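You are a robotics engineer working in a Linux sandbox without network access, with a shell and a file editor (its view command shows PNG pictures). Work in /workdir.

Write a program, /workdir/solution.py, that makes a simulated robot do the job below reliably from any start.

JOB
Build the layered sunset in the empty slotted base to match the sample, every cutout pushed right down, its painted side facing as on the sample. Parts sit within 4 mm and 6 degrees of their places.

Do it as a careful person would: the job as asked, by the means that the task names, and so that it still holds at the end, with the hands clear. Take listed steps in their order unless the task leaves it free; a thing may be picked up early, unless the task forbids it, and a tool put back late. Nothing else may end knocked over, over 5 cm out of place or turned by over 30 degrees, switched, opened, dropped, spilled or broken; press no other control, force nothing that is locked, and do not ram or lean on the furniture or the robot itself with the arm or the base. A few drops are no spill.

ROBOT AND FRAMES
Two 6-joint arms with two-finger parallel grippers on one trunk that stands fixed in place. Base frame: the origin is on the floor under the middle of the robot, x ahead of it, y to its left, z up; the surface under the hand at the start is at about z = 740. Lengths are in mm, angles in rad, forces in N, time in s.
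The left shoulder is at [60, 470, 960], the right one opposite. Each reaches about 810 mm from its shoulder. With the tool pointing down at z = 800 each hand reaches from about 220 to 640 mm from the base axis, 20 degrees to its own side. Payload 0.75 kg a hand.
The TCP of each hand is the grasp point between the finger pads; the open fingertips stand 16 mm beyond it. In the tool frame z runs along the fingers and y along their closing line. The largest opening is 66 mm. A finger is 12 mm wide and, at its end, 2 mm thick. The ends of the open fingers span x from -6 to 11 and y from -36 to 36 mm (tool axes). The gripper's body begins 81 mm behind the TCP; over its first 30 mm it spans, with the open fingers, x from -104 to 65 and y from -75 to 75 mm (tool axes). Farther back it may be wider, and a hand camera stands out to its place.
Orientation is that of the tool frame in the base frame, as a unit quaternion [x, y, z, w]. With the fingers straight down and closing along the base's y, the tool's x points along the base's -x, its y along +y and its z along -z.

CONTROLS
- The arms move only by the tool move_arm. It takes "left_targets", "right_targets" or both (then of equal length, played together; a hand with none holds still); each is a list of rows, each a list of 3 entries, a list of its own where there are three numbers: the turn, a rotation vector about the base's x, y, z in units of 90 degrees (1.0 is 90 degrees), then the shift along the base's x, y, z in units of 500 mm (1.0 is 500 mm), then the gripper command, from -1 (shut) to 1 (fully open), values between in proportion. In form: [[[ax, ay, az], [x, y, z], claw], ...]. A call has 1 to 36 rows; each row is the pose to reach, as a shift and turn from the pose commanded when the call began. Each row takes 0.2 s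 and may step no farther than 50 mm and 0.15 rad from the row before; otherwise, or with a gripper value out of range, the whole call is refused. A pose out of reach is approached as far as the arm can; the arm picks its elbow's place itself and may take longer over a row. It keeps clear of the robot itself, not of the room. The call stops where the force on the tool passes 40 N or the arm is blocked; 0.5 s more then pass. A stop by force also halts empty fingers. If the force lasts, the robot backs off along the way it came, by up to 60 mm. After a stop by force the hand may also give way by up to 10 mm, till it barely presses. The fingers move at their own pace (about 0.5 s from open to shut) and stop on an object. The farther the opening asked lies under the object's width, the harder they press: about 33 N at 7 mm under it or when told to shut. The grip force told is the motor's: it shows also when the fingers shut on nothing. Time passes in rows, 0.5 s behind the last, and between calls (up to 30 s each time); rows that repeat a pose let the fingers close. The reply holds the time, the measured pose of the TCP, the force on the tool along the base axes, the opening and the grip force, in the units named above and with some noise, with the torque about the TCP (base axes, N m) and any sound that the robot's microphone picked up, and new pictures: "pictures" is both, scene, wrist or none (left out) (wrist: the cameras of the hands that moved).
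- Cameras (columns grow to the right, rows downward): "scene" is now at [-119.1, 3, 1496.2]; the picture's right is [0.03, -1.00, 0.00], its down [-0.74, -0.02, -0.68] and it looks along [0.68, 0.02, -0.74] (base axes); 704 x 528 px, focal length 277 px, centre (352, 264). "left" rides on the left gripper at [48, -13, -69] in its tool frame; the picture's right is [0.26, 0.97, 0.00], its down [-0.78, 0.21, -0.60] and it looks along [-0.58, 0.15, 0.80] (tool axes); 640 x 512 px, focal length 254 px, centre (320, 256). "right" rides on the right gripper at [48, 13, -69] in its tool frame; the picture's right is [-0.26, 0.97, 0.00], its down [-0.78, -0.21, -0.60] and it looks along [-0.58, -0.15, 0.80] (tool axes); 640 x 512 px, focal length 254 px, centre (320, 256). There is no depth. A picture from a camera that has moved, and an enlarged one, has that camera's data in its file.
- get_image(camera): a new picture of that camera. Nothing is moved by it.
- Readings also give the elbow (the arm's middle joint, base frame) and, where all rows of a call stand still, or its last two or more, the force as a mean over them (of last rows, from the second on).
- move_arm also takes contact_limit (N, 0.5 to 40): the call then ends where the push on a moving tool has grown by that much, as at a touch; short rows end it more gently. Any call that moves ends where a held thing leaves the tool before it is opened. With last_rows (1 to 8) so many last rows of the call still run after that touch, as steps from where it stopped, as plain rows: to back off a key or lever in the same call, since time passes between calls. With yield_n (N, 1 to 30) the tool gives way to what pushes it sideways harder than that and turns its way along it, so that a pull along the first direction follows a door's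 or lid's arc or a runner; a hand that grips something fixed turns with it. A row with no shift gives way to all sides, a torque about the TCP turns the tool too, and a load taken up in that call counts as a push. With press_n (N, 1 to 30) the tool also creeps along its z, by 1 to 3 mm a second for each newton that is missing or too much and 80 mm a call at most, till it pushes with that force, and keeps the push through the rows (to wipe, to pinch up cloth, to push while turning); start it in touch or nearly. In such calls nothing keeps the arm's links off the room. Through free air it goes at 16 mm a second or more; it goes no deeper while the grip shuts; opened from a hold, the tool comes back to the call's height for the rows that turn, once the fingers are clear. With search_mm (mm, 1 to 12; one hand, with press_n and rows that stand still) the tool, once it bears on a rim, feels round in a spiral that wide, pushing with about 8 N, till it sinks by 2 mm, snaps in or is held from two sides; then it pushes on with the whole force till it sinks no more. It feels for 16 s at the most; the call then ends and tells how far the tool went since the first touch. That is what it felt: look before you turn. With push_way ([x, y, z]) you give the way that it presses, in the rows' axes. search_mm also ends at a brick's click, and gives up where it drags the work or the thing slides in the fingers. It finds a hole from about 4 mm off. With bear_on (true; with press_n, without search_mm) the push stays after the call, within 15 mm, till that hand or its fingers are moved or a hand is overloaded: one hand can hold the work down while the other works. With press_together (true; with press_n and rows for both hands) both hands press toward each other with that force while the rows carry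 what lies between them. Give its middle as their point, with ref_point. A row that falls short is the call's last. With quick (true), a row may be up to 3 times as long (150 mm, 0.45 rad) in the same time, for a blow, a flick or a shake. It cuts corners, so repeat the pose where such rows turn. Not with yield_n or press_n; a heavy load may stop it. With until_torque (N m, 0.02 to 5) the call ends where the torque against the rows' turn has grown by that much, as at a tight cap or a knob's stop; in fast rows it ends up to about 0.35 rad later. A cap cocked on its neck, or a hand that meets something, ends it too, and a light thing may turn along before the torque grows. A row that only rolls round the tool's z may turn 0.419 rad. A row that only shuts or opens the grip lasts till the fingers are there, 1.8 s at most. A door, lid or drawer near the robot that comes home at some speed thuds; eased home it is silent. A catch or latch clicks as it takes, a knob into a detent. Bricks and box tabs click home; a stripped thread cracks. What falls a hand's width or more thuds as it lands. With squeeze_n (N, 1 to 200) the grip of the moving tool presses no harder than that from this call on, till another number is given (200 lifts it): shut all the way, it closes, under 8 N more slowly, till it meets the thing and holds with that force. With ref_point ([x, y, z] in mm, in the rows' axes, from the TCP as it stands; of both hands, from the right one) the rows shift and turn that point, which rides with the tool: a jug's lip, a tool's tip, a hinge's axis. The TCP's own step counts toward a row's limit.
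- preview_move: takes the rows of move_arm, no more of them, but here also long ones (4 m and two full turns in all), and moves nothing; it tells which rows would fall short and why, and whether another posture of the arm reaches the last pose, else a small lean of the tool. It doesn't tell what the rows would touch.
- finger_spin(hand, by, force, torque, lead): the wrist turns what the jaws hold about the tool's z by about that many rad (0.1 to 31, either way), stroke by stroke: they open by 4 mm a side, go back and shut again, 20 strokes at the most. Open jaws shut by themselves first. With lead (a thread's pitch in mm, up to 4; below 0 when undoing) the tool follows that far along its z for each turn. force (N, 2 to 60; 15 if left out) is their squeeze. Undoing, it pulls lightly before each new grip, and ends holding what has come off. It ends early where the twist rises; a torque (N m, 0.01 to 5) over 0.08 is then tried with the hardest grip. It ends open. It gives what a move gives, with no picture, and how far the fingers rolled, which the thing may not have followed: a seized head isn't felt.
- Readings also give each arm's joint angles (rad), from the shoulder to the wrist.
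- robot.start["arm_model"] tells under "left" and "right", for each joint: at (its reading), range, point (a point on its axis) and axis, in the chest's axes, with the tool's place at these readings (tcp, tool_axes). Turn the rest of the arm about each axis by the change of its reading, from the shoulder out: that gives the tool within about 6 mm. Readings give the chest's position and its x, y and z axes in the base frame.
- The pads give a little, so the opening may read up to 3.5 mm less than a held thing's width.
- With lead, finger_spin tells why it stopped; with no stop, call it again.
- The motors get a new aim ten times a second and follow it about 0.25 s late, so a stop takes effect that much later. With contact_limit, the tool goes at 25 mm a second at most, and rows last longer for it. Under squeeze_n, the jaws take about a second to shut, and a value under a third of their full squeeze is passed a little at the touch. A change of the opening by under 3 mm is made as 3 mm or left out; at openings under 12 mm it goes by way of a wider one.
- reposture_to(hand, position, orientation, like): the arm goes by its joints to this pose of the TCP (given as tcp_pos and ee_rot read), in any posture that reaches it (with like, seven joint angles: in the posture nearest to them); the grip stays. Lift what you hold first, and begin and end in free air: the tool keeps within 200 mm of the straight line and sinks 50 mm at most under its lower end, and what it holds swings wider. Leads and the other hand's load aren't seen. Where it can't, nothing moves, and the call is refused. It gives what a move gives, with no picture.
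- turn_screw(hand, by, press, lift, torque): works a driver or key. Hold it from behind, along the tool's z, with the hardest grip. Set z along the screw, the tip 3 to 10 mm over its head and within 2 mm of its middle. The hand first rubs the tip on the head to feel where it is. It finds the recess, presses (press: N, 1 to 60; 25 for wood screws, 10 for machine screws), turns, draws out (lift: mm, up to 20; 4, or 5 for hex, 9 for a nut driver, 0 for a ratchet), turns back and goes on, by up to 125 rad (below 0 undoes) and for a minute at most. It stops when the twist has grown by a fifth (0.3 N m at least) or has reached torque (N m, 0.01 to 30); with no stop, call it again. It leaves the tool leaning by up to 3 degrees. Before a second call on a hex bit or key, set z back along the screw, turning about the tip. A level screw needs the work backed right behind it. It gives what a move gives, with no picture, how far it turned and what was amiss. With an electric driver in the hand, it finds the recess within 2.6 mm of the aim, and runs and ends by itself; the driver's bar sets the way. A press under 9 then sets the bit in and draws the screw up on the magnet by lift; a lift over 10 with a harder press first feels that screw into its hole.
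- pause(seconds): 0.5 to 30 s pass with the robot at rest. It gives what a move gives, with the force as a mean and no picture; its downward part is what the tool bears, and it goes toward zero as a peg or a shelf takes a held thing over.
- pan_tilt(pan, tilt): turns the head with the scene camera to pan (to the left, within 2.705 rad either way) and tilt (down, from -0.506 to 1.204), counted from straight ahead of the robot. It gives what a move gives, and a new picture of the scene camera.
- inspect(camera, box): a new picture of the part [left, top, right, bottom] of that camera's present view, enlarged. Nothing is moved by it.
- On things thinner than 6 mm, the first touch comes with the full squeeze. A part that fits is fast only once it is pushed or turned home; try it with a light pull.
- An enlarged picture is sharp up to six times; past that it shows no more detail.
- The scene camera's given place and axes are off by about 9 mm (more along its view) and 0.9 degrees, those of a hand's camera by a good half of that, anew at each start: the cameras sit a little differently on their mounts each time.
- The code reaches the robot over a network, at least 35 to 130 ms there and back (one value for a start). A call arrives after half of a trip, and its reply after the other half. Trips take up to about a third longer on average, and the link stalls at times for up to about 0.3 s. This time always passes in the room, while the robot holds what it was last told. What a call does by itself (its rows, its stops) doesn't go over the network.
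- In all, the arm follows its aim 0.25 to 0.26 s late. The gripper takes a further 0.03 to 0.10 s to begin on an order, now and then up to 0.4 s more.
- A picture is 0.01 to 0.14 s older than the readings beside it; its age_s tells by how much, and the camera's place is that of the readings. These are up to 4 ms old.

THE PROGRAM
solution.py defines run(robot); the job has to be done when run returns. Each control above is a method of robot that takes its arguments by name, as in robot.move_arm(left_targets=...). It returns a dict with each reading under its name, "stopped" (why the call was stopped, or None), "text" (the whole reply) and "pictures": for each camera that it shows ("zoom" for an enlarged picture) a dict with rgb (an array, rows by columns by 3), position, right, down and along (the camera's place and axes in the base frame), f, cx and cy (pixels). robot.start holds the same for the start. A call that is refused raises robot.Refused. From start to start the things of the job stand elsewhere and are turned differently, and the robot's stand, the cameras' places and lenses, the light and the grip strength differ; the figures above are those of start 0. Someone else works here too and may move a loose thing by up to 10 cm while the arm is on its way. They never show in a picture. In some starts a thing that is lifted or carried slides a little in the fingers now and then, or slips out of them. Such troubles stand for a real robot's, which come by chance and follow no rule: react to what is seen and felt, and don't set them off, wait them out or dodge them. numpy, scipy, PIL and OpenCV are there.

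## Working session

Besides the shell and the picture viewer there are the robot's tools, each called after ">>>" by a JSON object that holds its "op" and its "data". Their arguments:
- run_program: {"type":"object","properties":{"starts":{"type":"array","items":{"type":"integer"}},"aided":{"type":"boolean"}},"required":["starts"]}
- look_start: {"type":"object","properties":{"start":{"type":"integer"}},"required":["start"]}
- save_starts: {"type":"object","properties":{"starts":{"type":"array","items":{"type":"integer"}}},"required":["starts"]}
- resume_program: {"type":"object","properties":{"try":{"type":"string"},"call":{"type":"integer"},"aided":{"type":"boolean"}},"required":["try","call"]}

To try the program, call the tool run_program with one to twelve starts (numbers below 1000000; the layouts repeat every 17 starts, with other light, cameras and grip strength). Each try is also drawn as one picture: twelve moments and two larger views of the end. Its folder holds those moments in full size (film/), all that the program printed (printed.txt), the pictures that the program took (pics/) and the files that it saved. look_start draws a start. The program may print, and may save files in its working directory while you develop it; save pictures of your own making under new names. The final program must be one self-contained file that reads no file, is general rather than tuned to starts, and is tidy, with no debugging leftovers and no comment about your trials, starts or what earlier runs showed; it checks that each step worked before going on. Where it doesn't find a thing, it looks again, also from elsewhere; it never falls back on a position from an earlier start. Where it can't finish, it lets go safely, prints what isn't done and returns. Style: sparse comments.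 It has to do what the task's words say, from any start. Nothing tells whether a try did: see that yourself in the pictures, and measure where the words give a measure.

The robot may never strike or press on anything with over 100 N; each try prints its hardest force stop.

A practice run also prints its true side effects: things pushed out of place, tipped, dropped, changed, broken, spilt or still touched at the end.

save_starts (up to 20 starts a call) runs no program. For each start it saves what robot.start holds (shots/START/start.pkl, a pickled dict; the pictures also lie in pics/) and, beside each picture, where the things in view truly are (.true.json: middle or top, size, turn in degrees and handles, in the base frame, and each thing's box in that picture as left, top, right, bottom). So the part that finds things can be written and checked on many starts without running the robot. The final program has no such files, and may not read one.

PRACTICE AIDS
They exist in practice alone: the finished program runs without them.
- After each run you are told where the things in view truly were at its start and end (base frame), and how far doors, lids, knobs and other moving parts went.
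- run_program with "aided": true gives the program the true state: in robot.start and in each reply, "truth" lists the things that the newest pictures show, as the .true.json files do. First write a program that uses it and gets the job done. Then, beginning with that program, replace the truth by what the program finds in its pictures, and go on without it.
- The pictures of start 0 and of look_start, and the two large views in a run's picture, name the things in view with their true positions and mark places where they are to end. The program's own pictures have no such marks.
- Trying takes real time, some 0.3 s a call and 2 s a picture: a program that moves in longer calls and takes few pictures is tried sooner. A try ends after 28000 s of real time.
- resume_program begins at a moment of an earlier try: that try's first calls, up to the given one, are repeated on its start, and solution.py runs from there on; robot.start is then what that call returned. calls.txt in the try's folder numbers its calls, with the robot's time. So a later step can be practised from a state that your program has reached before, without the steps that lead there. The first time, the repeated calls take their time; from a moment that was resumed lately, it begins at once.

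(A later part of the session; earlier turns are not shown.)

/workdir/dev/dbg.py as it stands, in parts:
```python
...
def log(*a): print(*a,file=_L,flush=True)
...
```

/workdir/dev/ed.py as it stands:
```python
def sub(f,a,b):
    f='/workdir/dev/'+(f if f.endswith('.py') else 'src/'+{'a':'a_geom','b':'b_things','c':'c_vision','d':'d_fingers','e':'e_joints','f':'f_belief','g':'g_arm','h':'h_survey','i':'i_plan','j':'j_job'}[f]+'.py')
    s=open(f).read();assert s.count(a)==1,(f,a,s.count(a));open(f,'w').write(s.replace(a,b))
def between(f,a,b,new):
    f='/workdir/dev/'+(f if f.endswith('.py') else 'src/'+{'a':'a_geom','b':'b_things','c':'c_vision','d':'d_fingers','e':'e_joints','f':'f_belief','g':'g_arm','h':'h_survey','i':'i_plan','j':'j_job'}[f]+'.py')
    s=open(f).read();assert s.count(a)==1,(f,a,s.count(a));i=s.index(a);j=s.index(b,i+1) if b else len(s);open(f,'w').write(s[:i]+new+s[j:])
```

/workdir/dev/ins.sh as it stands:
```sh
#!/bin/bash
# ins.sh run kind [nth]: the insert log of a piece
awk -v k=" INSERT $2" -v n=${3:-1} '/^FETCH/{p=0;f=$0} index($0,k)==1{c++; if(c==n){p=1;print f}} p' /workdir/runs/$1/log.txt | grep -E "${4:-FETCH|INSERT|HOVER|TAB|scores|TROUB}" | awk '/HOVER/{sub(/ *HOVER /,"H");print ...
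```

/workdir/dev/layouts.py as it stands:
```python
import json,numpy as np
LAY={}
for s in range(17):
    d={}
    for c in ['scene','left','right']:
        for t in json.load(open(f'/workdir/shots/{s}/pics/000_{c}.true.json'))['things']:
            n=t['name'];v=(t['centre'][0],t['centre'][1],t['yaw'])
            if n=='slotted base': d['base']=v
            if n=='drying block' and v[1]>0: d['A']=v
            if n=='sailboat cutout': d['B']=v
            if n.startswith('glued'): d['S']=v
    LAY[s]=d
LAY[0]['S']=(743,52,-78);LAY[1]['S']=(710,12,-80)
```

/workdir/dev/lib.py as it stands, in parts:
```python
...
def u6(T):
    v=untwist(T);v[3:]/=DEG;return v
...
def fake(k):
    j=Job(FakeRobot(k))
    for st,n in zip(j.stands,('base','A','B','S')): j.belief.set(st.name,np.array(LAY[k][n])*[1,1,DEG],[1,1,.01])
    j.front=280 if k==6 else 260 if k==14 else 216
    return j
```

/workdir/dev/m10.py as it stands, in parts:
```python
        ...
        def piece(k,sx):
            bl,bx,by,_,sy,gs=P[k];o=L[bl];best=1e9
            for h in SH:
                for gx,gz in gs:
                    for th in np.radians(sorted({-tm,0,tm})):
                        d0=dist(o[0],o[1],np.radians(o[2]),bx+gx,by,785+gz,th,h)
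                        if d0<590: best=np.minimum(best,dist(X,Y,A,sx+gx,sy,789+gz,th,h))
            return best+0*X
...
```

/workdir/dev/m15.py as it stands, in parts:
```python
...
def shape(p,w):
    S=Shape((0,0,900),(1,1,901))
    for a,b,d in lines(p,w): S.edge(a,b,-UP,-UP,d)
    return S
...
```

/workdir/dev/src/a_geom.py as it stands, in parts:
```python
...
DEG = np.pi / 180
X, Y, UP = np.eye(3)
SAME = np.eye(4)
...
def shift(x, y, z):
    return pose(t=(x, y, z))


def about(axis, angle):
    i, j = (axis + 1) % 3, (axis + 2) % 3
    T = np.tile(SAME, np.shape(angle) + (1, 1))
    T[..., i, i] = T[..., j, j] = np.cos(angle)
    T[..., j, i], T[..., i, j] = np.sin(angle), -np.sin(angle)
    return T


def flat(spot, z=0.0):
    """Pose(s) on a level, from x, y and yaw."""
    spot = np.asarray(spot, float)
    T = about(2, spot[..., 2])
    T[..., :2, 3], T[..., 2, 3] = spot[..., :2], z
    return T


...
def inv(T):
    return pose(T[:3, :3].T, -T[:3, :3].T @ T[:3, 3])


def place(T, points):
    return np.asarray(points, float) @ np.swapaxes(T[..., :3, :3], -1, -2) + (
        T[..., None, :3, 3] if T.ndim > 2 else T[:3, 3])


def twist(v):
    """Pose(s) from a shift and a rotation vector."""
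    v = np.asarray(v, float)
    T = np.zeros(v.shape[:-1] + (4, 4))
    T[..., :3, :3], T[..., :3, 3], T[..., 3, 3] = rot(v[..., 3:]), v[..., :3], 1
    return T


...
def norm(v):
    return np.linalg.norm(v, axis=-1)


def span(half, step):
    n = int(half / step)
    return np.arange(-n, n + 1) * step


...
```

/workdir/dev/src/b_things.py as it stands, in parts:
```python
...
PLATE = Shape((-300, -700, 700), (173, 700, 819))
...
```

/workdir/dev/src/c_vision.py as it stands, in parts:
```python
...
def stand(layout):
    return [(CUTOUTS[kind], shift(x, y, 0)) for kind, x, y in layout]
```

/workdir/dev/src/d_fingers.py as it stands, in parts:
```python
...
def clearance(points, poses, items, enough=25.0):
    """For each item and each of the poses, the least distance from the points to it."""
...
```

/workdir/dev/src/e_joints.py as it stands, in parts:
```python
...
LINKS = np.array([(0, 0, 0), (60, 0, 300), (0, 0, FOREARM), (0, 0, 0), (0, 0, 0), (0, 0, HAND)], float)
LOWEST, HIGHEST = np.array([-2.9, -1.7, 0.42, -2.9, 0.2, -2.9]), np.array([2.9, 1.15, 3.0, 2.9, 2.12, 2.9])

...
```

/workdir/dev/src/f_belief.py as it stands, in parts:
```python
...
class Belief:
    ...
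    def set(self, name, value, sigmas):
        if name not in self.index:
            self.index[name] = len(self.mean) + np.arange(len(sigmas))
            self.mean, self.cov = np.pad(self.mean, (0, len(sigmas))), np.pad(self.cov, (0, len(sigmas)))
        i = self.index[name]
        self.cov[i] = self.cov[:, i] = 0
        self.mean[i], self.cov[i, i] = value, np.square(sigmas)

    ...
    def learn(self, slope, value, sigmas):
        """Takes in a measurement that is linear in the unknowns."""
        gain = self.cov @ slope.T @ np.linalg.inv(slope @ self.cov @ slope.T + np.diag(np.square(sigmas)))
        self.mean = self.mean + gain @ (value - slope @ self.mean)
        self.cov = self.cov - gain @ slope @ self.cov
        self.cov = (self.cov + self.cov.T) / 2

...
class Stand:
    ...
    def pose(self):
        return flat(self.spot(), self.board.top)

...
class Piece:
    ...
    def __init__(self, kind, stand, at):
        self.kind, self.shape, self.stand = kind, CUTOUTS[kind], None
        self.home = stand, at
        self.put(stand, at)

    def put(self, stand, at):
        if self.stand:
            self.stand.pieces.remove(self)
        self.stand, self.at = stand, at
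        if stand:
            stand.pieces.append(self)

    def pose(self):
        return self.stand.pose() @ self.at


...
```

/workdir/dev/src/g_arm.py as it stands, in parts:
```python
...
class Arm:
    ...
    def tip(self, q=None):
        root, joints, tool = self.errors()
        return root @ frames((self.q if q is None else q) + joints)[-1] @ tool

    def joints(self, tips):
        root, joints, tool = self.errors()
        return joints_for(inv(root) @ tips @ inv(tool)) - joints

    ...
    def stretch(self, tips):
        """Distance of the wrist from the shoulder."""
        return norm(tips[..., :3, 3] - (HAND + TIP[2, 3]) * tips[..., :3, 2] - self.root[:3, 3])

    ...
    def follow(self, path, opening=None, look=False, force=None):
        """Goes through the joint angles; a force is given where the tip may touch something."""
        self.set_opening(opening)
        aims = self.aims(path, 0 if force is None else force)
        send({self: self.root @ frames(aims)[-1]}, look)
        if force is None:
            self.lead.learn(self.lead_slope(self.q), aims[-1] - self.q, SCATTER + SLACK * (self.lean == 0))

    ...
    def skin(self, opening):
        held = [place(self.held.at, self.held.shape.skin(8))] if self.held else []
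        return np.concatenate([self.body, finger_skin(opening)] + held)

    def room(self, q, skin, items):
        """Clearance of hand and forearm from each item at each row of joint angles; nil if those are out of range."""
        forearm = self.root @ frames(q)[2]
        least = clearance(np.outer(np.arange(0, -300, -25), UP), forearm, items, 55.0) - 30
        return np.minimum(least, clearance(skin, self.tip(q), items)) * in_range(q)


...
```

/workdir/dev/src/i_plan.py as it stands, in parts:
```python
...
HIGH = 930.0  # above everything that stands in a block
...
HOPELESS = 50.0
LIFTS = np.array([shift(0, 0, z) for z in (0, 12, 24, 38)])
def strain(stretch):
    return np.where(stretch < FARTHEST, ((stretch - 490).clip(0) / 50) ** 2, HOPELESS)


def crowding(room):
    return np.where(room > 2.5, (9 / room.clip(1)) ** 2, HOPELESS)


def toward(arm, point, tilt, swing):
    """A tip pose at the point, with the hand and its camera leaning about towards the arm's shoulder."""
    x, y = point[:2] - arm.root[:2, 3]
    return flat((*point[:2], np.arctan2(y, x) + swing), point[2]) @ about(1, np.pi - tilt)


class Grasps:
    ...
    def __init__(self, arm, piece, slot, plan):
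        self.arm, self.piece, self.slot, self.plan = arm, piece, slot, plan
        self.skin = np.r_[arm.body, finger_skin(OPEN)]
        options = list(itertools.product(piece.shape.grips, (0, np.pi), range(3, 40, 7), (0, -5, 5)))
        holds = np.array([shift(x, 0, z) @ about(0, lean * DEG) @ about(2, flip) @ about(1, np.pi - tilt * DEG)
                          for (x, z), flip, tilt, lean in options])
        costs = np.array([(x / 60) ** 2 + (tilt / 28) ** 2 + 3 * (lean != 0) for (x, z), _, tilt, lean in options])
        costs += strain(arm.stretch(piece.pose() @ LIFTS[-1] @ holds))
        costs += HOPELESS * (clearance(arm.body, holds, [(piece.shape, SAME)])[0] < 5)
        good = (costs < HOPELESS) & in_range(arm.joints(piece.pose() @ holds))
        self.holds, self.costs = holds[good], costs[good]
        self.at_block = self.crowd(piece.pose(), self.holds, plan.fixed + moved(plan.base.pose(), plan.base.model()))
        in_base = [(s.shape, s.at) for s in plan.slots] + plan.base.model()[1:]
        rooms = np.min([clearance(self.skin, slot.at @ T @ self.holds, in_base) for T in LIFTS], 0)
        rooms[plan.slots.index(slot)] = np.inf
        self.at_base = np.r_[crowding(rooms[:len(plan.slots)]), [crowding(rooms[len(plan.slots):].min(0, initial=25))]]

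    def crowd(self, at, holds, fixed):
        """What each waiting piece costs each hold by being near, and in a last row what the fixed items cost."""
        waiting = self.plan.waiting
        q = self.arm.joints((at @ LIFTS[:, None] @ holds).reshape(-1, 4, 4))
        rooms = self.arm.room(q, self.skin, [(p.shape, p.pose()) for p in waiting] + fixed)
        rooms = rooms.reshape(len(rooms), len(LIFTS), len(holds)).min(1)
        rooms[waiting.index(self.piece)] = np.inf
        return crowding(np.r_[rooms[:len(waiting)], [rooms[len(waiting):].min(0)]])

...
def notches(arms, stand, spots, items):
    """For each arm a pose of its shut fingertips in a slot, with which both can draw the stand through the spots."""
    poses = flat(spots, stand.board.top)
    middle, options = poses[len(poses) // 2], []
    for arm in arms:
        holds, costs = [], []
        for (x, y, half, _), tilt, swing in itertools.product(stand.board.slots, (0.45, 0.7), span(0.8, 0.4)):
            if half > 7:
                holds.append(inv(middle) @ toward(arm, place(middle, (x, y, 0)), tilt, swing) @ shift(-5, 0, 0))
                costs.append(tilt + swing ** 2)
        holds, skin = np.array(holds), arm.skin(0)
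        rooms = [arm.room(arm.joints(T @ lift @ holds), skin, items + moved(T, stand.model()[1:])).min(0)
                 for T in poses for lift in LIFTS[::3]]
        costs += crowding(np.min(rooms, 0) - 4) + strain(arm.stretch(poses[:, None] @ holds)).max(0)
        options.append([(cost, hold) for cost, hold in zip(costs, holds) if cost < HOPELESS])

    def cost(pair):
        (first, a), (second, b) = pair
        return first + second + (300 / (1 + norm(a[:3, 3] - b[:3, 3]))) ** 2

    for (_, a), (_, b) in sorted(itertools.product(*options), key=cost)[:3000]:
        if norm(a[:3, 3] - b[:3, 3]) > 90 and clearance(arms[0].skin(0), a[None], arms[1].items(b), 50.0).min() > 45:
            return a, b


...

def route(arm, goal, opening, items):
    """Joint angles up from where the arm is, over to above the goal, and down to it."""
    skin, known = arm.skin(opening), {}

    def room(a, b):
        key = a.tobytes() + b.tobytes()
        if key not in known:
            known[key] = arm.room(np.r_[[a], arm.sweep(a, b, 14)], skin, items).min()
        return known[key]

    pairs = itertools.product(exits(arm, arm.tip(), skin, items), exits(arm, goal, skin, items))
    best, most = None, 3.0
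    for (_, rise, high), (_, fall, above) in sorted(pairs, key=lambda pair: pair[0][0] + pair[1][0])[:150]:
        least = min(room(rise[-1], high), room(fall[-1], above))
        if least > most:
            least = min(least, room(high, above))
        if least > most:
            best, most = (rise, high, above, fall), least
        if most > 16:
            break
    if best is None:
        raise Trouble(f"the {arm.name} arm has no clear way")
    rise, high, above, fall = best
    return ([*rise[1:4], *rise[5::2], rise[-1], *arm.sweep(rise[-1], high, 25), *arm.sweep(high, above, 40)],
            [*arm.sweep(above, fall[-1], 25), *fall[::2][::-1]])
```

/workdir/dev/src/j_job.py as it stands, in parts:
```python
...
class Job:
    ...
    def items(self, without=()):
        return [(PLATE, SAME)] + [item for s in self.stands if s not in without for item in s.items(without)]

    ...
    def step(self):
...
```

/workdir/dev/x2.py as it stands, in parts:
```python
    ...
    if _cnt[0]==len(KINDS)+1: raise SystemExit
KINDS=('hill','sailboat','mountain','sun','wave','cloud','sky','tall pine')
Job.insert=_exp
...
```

```bash
cd /workdir/dev; f(){ ./ins.sh $1 $2 $3 | sed -E 's/^H.* (H\[\[[^H]*)$/\1/; s/ w [0-9.]+ F / /' | awk '/^H/{h=$0;next} /TAB/{if(h||NR<4)print h,$0;h="";next}{print}' | cut -c1-175; }; f 028_start9 cloud 1; f 027_start6 wave 1; f 028_start12 mountain 1; f 027_start1 sky 1
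```

```text
FETCH cloud left hold [ 0. 0. 81.] z [0.05, 0.0, -1.0] D 302 cpu 17 
 INSERT cloud D 468 
  #53 TAB [[-0.4, -1.7, 16.5]] [-0.4 0.2 -0.2] [0.5, 0.2, 1.8] s 0.59 0.63 [-0.2 -0.1 0.8 0. -0.1 0.1]
H[[0.6, -0.5, 5.9]]   #56 TAB [[-1.5, -7.0, 5.6]] [-1.4 0.5 -0. ] [-0.6, 1.1, 16.2] s 0.17 0.29 [-0.4 1.9 -6.8 1.5 -2.2 0.5]
H[[0.3, -0.3, 4.9]]   #62 TAB [[-3.7, -0.8, 4.6]] [ 1.4 1.6 -0.4] [-0.2, 0.0, 15.4] s 0.26 0.59 [-0.8 4.4 -0.2 2.6 1. -0.3]
H[[-0.5, 0.6, 4.4]]   #65 TAB [[-3.8, -8.8, 4.2]] [-1.5 0.8 0.1] [0.7, -0.2, 16.0] s 0.19 0.20 [ 0.1 -1.4 -0.5 -0.8 0.1 -0.2]
H[[2.2, 0.4, 3.6]]   #71 TAB [[0.9, -2.2, 2.5]] [ 1.4 -0.2 -0.1] [0.8, 0.2, 16.3] s 0.31 0.57 [ 1.5 4.7 -0.9 2.7 -0.7 -0.3]
H[[-1.6, -0.6, 4.7]]   #74 TAB [[-4.0, -5.9, 2.5]] [-0.8 0.6 0.1] [1.3, 0.7, 14.4] s 0.56 0.61 [ 0.7 0. -0.2 0. -0.4 -0. ]
H[[0.4, 0.4, 2.5]]   #78 TAB [[-2.4, -4.5, 2.4]] [-0.7 0.4 -0.3] [0.7, -1.7, 15.0] s 0.58 0.60 [ 2. 0. -0.3 -0. -1.2 -0. ]
H[[0.7, -1.1, 3.6]]   #86 TAB [[-2.2, -8.9, 2.5]] [-1.1 0.6 0.5] [0.6, 0.2, 14.5] s 0.54 0.57 [ 1.4 0.1 -0.7 0. -0.7 0. ]
H[[2.1, -0.5, 2.7]]   #90 TAB [[-0.1, -7.7, 2.3]] [-1.7 -0.1 -0.2] [0.0, -1.0, 14.1] s 0.55 0.62 [ 1.1 -1.9 -0.2 -1.1 -0.6 -0. ]
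H[[-1.9, -0.3, 2.6]]   #93 TAB [[-1.1, -0.5, -6.7]] [ 0.1 -0.3 0.3] [1.1, 0.0, 2.3] s 0.65 0.64 [ 0.1 0. 0.5 0. -0.1 0. ]
FETCH wave right hold [-48. 0. 8.] z [0.41, 0.0, -0.91] D 504 cpu 64 
 INSERT wave D 517 
  #184 TAB [[-0.9, 1.6, 21.3], [-0.9, 1.9, 22.5]] [ 0.6 -0.9 0.2] [0.3, 1.1, 1.0] s 0.50 0.58 [-1.1 0.2 2. 0.1 -0.8 0.1]
H[[1.4,   #191 TAB [[-1.0, 0.9, -0.7], [-1.0, 0.8, -3.3]] [-0.4 1.9 -0.1] [-3.7, -2.1, 11.8] s 0.57 0.64 [-1.4 -0.1 -0.9 -0.1 2.3 -0.2]
H[[1.5, -1  #199 TAB [[3.7, 0.8, 0.7], [3.7, 0.4, 1.3]] [-0. -0.4 -0.3] [-4.8, -7.7, 8.0] s 0.61 0.63 [-0.4 0. 1.3 0.1 -0.7 -0.1]
H[[-0.1, -0.4, 1.9], [-0.1, -0.3, 1.6]]   #203 TAB [[2.1, 1.3, 0.6], [2.1, 1.5, 1.0]] [-0.1 -0.3 0.2] [-5.5, -6.1, 8.0] s 0.61 0.61 [-0.5 -0. -0. 0.2 0.6 -0.1]
H[[0.6, 0.3, 5.1], [0.6, 0.3, 5.1]]   #207 TAB [[-0.5, 1.1, -0.4], [-0.5, 1.3, -0.4]] [-0.5 0. 0.2] [-7.5, -8.5, 9.8] s 0.59 0.64 [-0.5 -0.1 0.1 0.1 0.4 -0.2]
H[[-0.6, -0.1, 1.9], [-0.6, 0.2, 1.5]]   #212 TAB [[1.7, 1.4, 0.6], [1.7, 1.6, 1.1]] [-0.1 -0.4 0.2] [-3.0, -3.7, 9.5] s 0.59 0.61 [-0.6 0. 1.3 -0. -0.5 -0.1]
H[[-1.3, -0  #220 TAB [[-0.6, 0.9, -0.7], [-0.6, 1.0, -0.6]] [-0.5 -0.1 0.1] [-7.9, -8.9, 10.3] s 0.61 0.60 [-0.2 -0. -0.1 0.2 0.3 -0.1]
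H[[-0.8, -1.3, 1.8], [-0.8, -1.4, 1.3]]   #226 TAB [[-1.4, 0.6, -5.6], [-1.4, 0.8, -5.5]] [-0.2 -0.1 0.1] [-0.7, -0.7, 3.0] s 0.62 0.68 [ 1.4 -0.1 0.6 0.1 -2. 0. ]
FETCH mountain right hold [30. 0. 34.] z [-0.29, 0.0, -0.96] D 406 cpu 15 
 INSERT mountain D 537 
  #48 TAB [[3.4, -1.1, 14.7], [3.2, -1.4, 21.5]] [-0.5 -3.9 -0.2] [0.3, 0.4, 1.5] s 0.39 0.63 [ 3.6 0.4 -1.9 0.2 -4. -0.5]
H[[-0.7, -0.6, 4.9], [-0.7, -0.6, 4.6]]   #51 TAB [[0.4, -0.6, 0.7], [0.4, -1.0, 0.3]] [ 0.5 0.2 -0.3] [-2.8, -5.6, 8.1] s 0.62 0.62 [-0.2 -0.1 0.8 0.1 0.4 0. ]
H[[-1.0, -0.4, 3.4], [-1.0, -0.4, 3.3]]   #55 TAB [[-1.9, -1.9, 2.5], [-1.9, -1.6, 1.8]] [-0.2 0.4 0.2] [-3.7, -6.6, 9.6] s 0.60 0.61 [ 0.1 -0. 0.4 0. 0.1 0. ]
H[[-0.9, -0.3, 4.3], [-0.9, -0.4, 4.4]]   #58 TAB [[-2.9, -2.0, 2.6], [-2.9, -2.0, 1.7]] [ 0.3 0.5 -0. ] [-1.2, -0.2, 12.3] s 0.59 0.62 [ 0.1 -0. 0.7 0.1 0.1 -0. ]
H[[1.1, 0.5, 2.6], [1.1, 0.1, 2.8]]   #62 TAB [[0.9, 0.1, -6.0], [0.9, -0.3, -5.9]] [-0.3 -0.1 -0.2] [0.1, 0.6, 1.9] s 0.57 0.61 [ 0.4 0. 0. -0. -0.3 -0.1]
FETCH sky left hold [-40. 0. 115.] z [0.41, 0.0, -0.91] D 488 cpu 50 
 INSERT sky D 517 
  #194 TAB [[-3.2, -1.9, 18.6], [-3.2, -1.6, 18.4]] [0.7 0.1 0.1] [1.6, 0.3, 1.3] s 0.55 0.57 [-1.1 -0. 0.7 0. 0.1 0. ]
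H[[1.2, 1.8,  #201 TAB [[2.2, 2.2, -0.9], [2.2, 2.6, 1.1]] [-0.5 -0.7 0.1] [4.1, -0.7, 9.5] s 0.58 0.64 [-2.3 -0. 0.1 0. 0.4 0.1]
H[[-1.0, 0.8, 4.9], [-1.0, 0.2, 5.2]]   #204 TAB [[-0.7, 2.2, -0.7], [-0.7, 1.9, -0.1]] [-0.3 -0.2 -0.1] [0.5, 0.9, 7.9] s 0.60 0.63 [-2. -0. 0.2 0. 0.5 0.1]
H[[-0.7, -0.3, 3.9], [-0.7, -0.0, 4.0]]   #207 TAB [[1.4, 1.9, -0.9], [1.4, 2.4, 0.7]] [-0.5 -0.6 0.2] [1.6, -0.1, 8.6] s 0.57 0.62 [-2.3 -0. 0.2 0. 0.5 0.1]
H[[0.9, 0.4, 5.0], [0.9, 0.5, 5.1]]   #210 TAB [[1.7, -0.3, -7.3], [1.7, -0.2, -7.5]] [-0. 0.1 0. ] [0.1, -1.0, 1.1] s 0.61 0.66 [-2.8 -0. 0. 0. 0.9 0.1]
```

```bash
cd /workdir/dev; cat > m31.py <<'E'
import re,glob,sys,numpy as np,json
np.set_printoptions(suppress=True,precision=1,linewidth=200)
R={};S={};first=[]
for d in sorted(sum((glob.glob('/workdir/runs/%s_*'%a) for a in sys.argv[1:]),[])):
    kind=None;sc=None;n=0
    for l in open(d+'/log.txt'):
        if l.startswith(' INSERT'): kind=l.split()[1];state=0;n=0;hov=False
        elif 'HOVER' in l: hov=True
        elif 'scores' in l: sc=np.array(re.findall(r'-?\d+\.\d*',l),float)
        elif ' TAB [[' in l:
            t=np.array(json.loads(l[l.index('[['):l.index(']]')+2]))
            if hov: n+=1;hov=False
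            if state==0 and t[:,2].max()<-3.5:
                state=1;first.append(n);took=sc[1]>sc[0]+.06
                tight=t[:,0].mean()-(sc[2] if took else 0);R.setdefault(kind,[]).append((tight,tight+sc[2],t[:,1].mean(),sc[1]-sc[0],n))
            elif state==1 and t[:,2].max()<-11.5:
                state=2;took=sc[1]>sc[0]+.06;tight=t[:,2].mean()+14-(sc[4] if took else 0);S.setdefault(kind,[]).append((tight,tight+sc[4]))
for k,v in R.items():
    v=np.array(v);s=np.array(S[k]);print('%-10s n%2d x rms tight %.1f loose %.1f mid %.1f | mean t %.1f l %.1f | y %.1f | z tight %.1f±%.1f loose %.1f±%.1f | tries %.1f'%(k,len(v),*np.sqrt((np.c_[v[:,:2],v[:,:2].mean(1)]**2).mean(0)),*v[:,:2].mean(0),np.sqrt((v[:,2]**2).mean()),s[:,0].mean(),s[:,0].std(),s[:,1].mean(),s[:,1].std(),v[:,4].mean()))
print(np.bincount(first))
E
python3 m31.py 027 028
```

```text
short      n14 x rms tight 0.4 loose 0.4 mid 0.4 | mean t 0.1 l 0.2 | y 0.2 | z tight 0.2±0.5 loose 0.7±0.4 | tries 1.2
hill       n13 x rms tight 0.5 loose 0.5 mid 0.5 | mean t -0.2 l -0.3 | y 0.2 | z tight 0.6±0.6 loose 0.9±1.0 | tries 1.4
mountain   n13 x rms tight 0.8 loose 1.0 mid 0.9 | mean t 0.3 l 0.5 | y 0.2 | z tight 0.7±0.7 loose 1.3±0.8 | tries 1.5
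sun        n13 x rms tight 0.4 loose 0.5 mid 0.4 | mean t 0.0 l -0.0 | y 0.2 | z tight 0.0±0.2 loose 0.6±0.3 | tries 1.0
cloud      n24 x rms tight 0.5 loose 0.5 mid 0.5 | mean t -0.1 l -0.1 | y 0.2 | z tight 0.3±0.5 loose 0.8±0.5 | tries 1.5
wave       n12 x rms tight 1.0 loose 0.8 mid 0.9 | mean t -0.2 l -0.0 | y 0.3 | z tight 0.4±0.5 loose 0.6±0.4 | tries 1.9
sailboat   n11 x rms tight 0.6 loose 0.4 mid 0.4 | mean t -0.2 l 0.1 | y 0.3 | z tight 0.3±0.7 loose 0.9±0.6 | tries 1.5
lighthouse n13 x rms tight 0.4 loose 1.1 mid 0.7 | mean t 0.0 l -0.1 | y 0.3 | z tight 0.1±0.3 loose 0.8±0.2 | tries 1.2
sky        n10 x rms tight 0.8 loose 1.0 mid 0.7 | mean t 0.1 l -0.1 | y 0.2 | z tight 0.0±0.7 loose 0.5±0.6 | tries 1.6
tall       n11 x rms tight 0.3 loose 0.3 mid 0.3 | mean t -0.0 l 0.1 | y 0.3 | z tight 0.2±0.4 loose 0.8±0.6 | tries 1.5
[  0 104  18   7   3   0   0   1   0   1]
```

```bash
cd /workdir/runs; tail -12 028_start9/log.txt | cut -c1-170; ls 028_start9 | grep -v '^o'; python3 - <<'E'
import cv2
im=cv2.imread('/workdir/runs/028_start9/film.png');print(im.shape);h=im.shape[0]
cv2.imwrite('/workdir/pics/t.png',im[int(h*.55):])
E
```

```text
FETCH wave right hold [-48.   0.   8.] z [0.29, 0.0, -0.96] D 365 cpu 41
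  #187 r n27 miss [-1.   0.2  3.4] [ 0 -9 -2  4  6 -1] [-1 -1  1 -1  1  1] 
   #187 sight block 2 0.89 n394 [-0.2 -0.6 -0.3 -0.  -0.   0. ]
  #188 r n9 miss [-0.7  0.  -1. ] [ 0  4 -2  4  3 -4] [ 0  1  1 -1 -1  1] 
   #188 sight block 2 0.92 n393 [-0.2 -0.3  0.1  0.  -0.1 -0. ]
  #189 r n4 miss [-0.4 -0.5 -0.5] [-1  3 -2  4  5 -4] [ 1  1  1 -1 -1  1] 
   #189 sight block 2 0.85 n308 [ 0.  -0.2  0.1  0.  -0.   0. ]
  #191 r n6 miss [-0.7 -0.8  1.2] [-1 -3  0  4  6 -6] [ 0 -1 -1  1  1 -1] 
 INSERT wave D 504
TROUBLE #192 a move was stopped: stopped in row 9 (right hand): the held thing left the tool; the commanded pose is now the measured one
  #192 r n32 miss [ -36.2 -278.4  -24.8] [-200 -459  780 -302  136 2290] [0 0 0 0 0 0] stopped in row 9 (right hand): the held thing left the tool; the commanded pose is 
  #193 r n25 miss [2.7 3.6 5.1] [  3  13 -26  15  14  10] [0 0 0 0 0 0] 
calls.txt
film
film.png
log.txt
moves.pkl
pics
printed.txt
solution.py
(1000, 1280, 3)
```

View /workdir/pics/t.png

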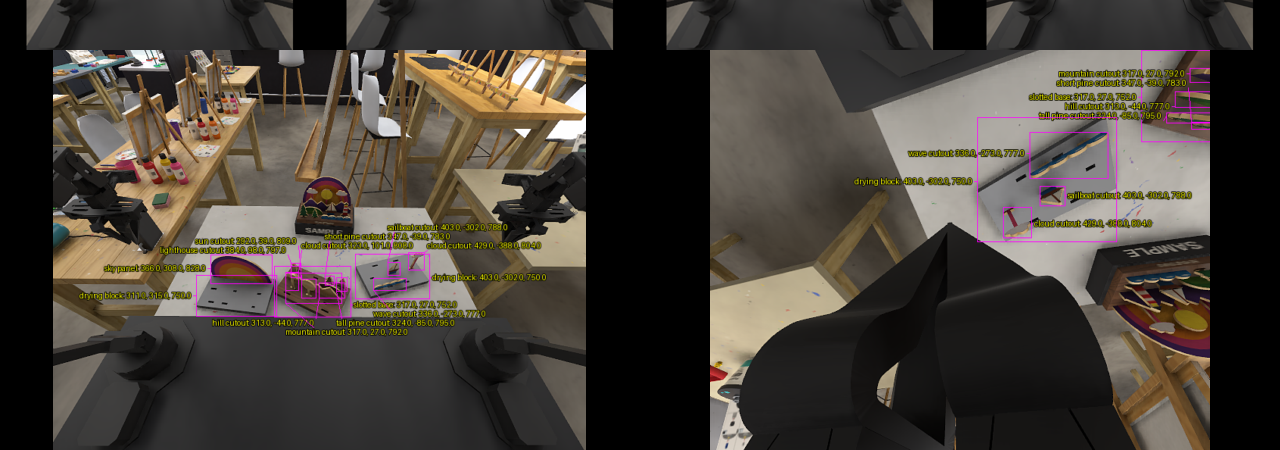

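```bash
cd /workdir/dev; cp -r src src_bak2; python3 - <<'E'
from ed import *
sub('e',"np.array([2.9, 1.15, 3.0, 2.9, 2.12, 2.9])","np.array([2.9, 1.15, 2.67, 2.9, 2.12, 2.9])")
sub('g',"""        if force is None:
            self.lead.learn(""","""        if force is None and abs(self.q - path[-1]).max() < 0.05:
            self.lead.learn(""")
sub('i',"((stretch - 490).clip(0) / 50) ** 2, HOPELESS)","((stretch - stretch.clip(290, 490)) / 50) ** 2, HOPELESS)")
between('i',"        q = self.arm.joints((at @ LIFTS[:, None] @ holds)","        rooms = rooms.reshape","""        tips = (at @ LIFTS[:, None] @ holds).reshape(-1, 4, 4)
        rooms = self.arm.room(self.arm.joints(tips), self.skin, [(p.shape, p.pose()) for p in waiting] + fixed)
        gaze = np.linspace(inv(self.arm.fingers)[:3, 3], 20 * UP, 12)
        rooms[-1] = np.minimum(rooms[-1], clearance(gaze, tips, [(PLATE, SAME)], 35.0)[0] - 10)
""")
sub('i',"""        good = (costs < HOPELESS)""","""        for tried in piece.failed:
            costs += 12 * np.exp(-(norm(place(holds, [-150 * UP]) - place(tried, -150 * UP))[:, 0] / 60) ** 2)
        good = (costs < HOPELESS)""")
sub('f',"        self.home = stand, at\n","        self.home, self.slot, self.taken, self.failed = (stand, at), None, None, []\n")
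between('i',"        holds, costs = [], []\n        for (x, y, half, _)","        holds, skin = np.array","""        holds, costs = [], []
        for x, y, half, _ in [slot for slot in stand.board.slots if slot[2] > 8]:
            for yaw, lean, tilt in itertools.product((0, np.pi), span(0.5, 0.25), (0.2, 0.45, 0.7)):
                holds.append(flat((x, y, yaw)) @ about(0, lean) @ about(1, np.pi - tilt) @ shift(-4, 0, 0))
                costs.append(tilt + 8 * lean ** 2)
            for tilt, swing in itertools.product((0.3, 0.6), span(0.8, 0.4)):
                holds.append(inv(middle) @ toward(arm, place(middle, (x, y, 0)), tilt, swing) @ shift(-5, 0, 0))
                costs.append(3 + 5 * tilt)
""")
sub('i',"""def route(arm, goal, opening, items):""",'''def wriggle(arm, T, skin, items):
    """A way like those of exits that also turns the hand, sought step by step."""
    rng, ways, costs = np.random.default_rng(0), arm.joints(T)[None, None], np.zeros(1)
    for _ in range(30):
        ways, costs = np.repeat(ways, 64 // len(ways), 0), np.repeat(costs, 64 // len(ways))
        tips = shift(0, 0, 4) @ arm.tip(ways[:, -1]) @ twist(rng.normal(size=(64, 6)) * ([4] * 3 + [0.02] * 3))
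        q, low = arm.joints(tips), (HIGH - place(tips, skin)[..., 2].min(1)).clip(0)
        costs = costs + crowding(arm.room(q, skin, items).min(0))
        best = np.argsort(costs + 0.25 * low + 0.2 * (arm.stretch(tips) - 550).clip(0))[:8]
        ways, costs = np.concatenate([ways, q[:, None]], 1)[best], costs[best]
        if low[best[0]] == 0:
            break
    return [(0, ways[0], ways[0, -1])]


def route(arm, goal, opening, items):''')
between('i',"    pairs = itertools.product(exits","    if best is None:","""    best, most, ups, downs = None, 3.0, [], []
    for find in (exits, wriggle):
        if most < 8:
            ups, downs = find(arm, arm.tip(), skin, items) + ups, find(arm, goal, skin, items) + downs
        pairs = sorted(itertools.product(ups, downs), key=lambda pair: pair[0][0] + pair[1][0])
        for (_, rise, high), (_, fall, above) in pairs[:150]:
            if most < 16 and (least := min(room(rise[-1], high), room(fall[-1], above))) > most:
                if (least := min(least, room(high, above))) > most:
                    best, most = (rise, high, above, fall), least
""")
E
cat > m32.py <<'E'
from lib import *
def log(*a): pass
j=fake(5);j.belief.set('base',[341,-3,-170*DEG],[1,1,.01]);arm=j.arms[0]
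for s in j.slots:
    if s.kind not in('sky','tall pine'):
        p=[p for p in j.pieces if p.kind==s.kind and p.stand in j.blocks][0];p.put(j.base,s.at);s.piece=p
p=j.pieces[0];hold=shift(40,0,115)@about(2,np.pi)@about(1,np.pi-24*DEG);print(hold[:3,2])
if hold[0,2]>0: hold=shift(40,0,115)@about(1,np.pi-24*DEG)
arm.q=arm.joints(shift(0,0,22)@p.pose()@hold);p.put(None,inv(hold));arm.held=p;arm.opening=5
j.arms[1].q=j.arms[1].joints(shift(250,-470,1090)@about(1,np.pi))
goal=j.base.pose()@j.slots[-1].at@shift(0,0,32)@hold;print(arm.stretch(goal))
t=time.time();over,down=route(arm,goal,5,j.items());print(time.time()-t,len(over),len(down))
q=np.array(over+down);print(arm.room(q,arm.skin(5),j.items()).min(0).round());print(np.array([u6(inv(goal@inv(hold))@T@inv(hold)) for T in arm.tip(np.array(down))]).round())
E
python3 m32.py
```

```text
[-0.41  0.   -0.91]
593.3560509483061
0.4763834476470947 20 10
[22. 25. 25. 25. 25. 25. 25. 25. 25. 25. 25. 25. 25. 25. 25. 25. 25. 25. 25. 25. 25. 25. 25. 25. 22. 15. 18. 16. 13. 18.]
[[-13.  -3. 158.  18.   6.  -3.]
 [-13.  -3. 158.  18.   6.  -3.]
 [ -6.  -3. 140.  16.   6.  -4.]
 [-13.  -6. 123.  13.   7.  -2.]
 [ -6.  -4. 105.  11.   7.  -2.]
 [ -6.  -6.  87.   7.   7.  -2.]
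 [  0.  -4.  64.   6.   3.   1.]
 [ -4.  -3.  36.   4.   3.  -1.]
 [  2.  -4.  19.   3.   2.  -2.]
 [ -0.   0.   0.   0.   0.   0.]]
```

```bash
cd /workdir/dev && ls . src && wc -l src/*.py && cat build.sh && cat ed.py
```

```text
.:
arm.pkl
basetop.npy
build.sh
dbg.py
e1.py
e2.py
e3.py
e4.py
e5.py
e6.py
e7.py
ed.py
ins.sh
layouts.py
lib.py
m1.py
m10.py
m11.py
m12.py
m13.py
m14.py
m15.py
m16.py
m17.py
m18.py
m19.py
m2.py
m20.py
m21.py
m22.py
m23.py
m24.py
m25.py
m26.py
m27.py
m28.py
m29.py
m3.py
m30.py
m31.py
m32.py
m4.py
m5.py
m6.py
m7.py
m8.py
m9.py
mont.py
src
src_bak1
src_bak2
summ.py
util.py
views.pkl
x1.py
x2.py
x3.py
x4.py
xlib.py
zf.pkl

src:
a_geom.py
b_things.py
c_vision.py
d_fingers.py
e_joints.py
f_belief.py
g_arm.py
h_survey.py
i_plan.py
j_job.py
   93 src/a_geom.py
  184 src/b_things.py
  166 src/c_vision.py
   87 src/d_fingers.py
   38 src/e_joints.py
  120 src/f_belief.py
  160 src/g_arm.py
   50 src/h_survey.py
  263 src/i_plan.py
  318 src/j_job.py
 1479 total
#!/bin/bash
# build.sh [extra dev files]: concatenates src into solution.py
cd /workdir/dev; python3 - "$@" <<'PY'
import sys,glob
parts=[open(f).read().strip('\n') for f in sorted(glob.glob('src/*.py'))]+[open(f).read().strip('\n') for f in sys.argv[1:]]
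open('/workdir/solution.py','w').write('\n\n\n'.join(parts)+'\n')
PY
python3 -m py_compile /workdir/solution.py && wc -l /workdir/solution.py
def sub(f,a,b):
    f='/workdir/dev/'+(f if f.endswith('.py') else 'src/'+{'a':'a_geom','b':'b_things','c':'c_vision','d':'d_fingers','e':'e_joints','f':'f_belief','g':'g_arm','h':'h_survey','i':'i_plan','j':'j_job'}[f]+'.py')
    s=open(f).read();assert s.count(a)==1,(f,a,s.count(a));open(f,'w').write(s.replace(a,b))
def between(f,a,b,new):
    f='/workdir/dev/'+(f if f.endswith('.py') else 'src/'+{'a':'a_geom','b':'b_things','c':'c_vision','d':'d_fingers','e':'e_joints','f':'f_belief','g':'g_arm','h':'h_survey','i':'i_plan','j':'j_job'}[f]+'.py')
    s=open(f).read();assert s.count(a)==1,(f,a,s.count(a));i=s.index(a);j=s.index(b,i+1) if b else len(s);open(f,'w').write(s[:i]+new+s[j:])
```

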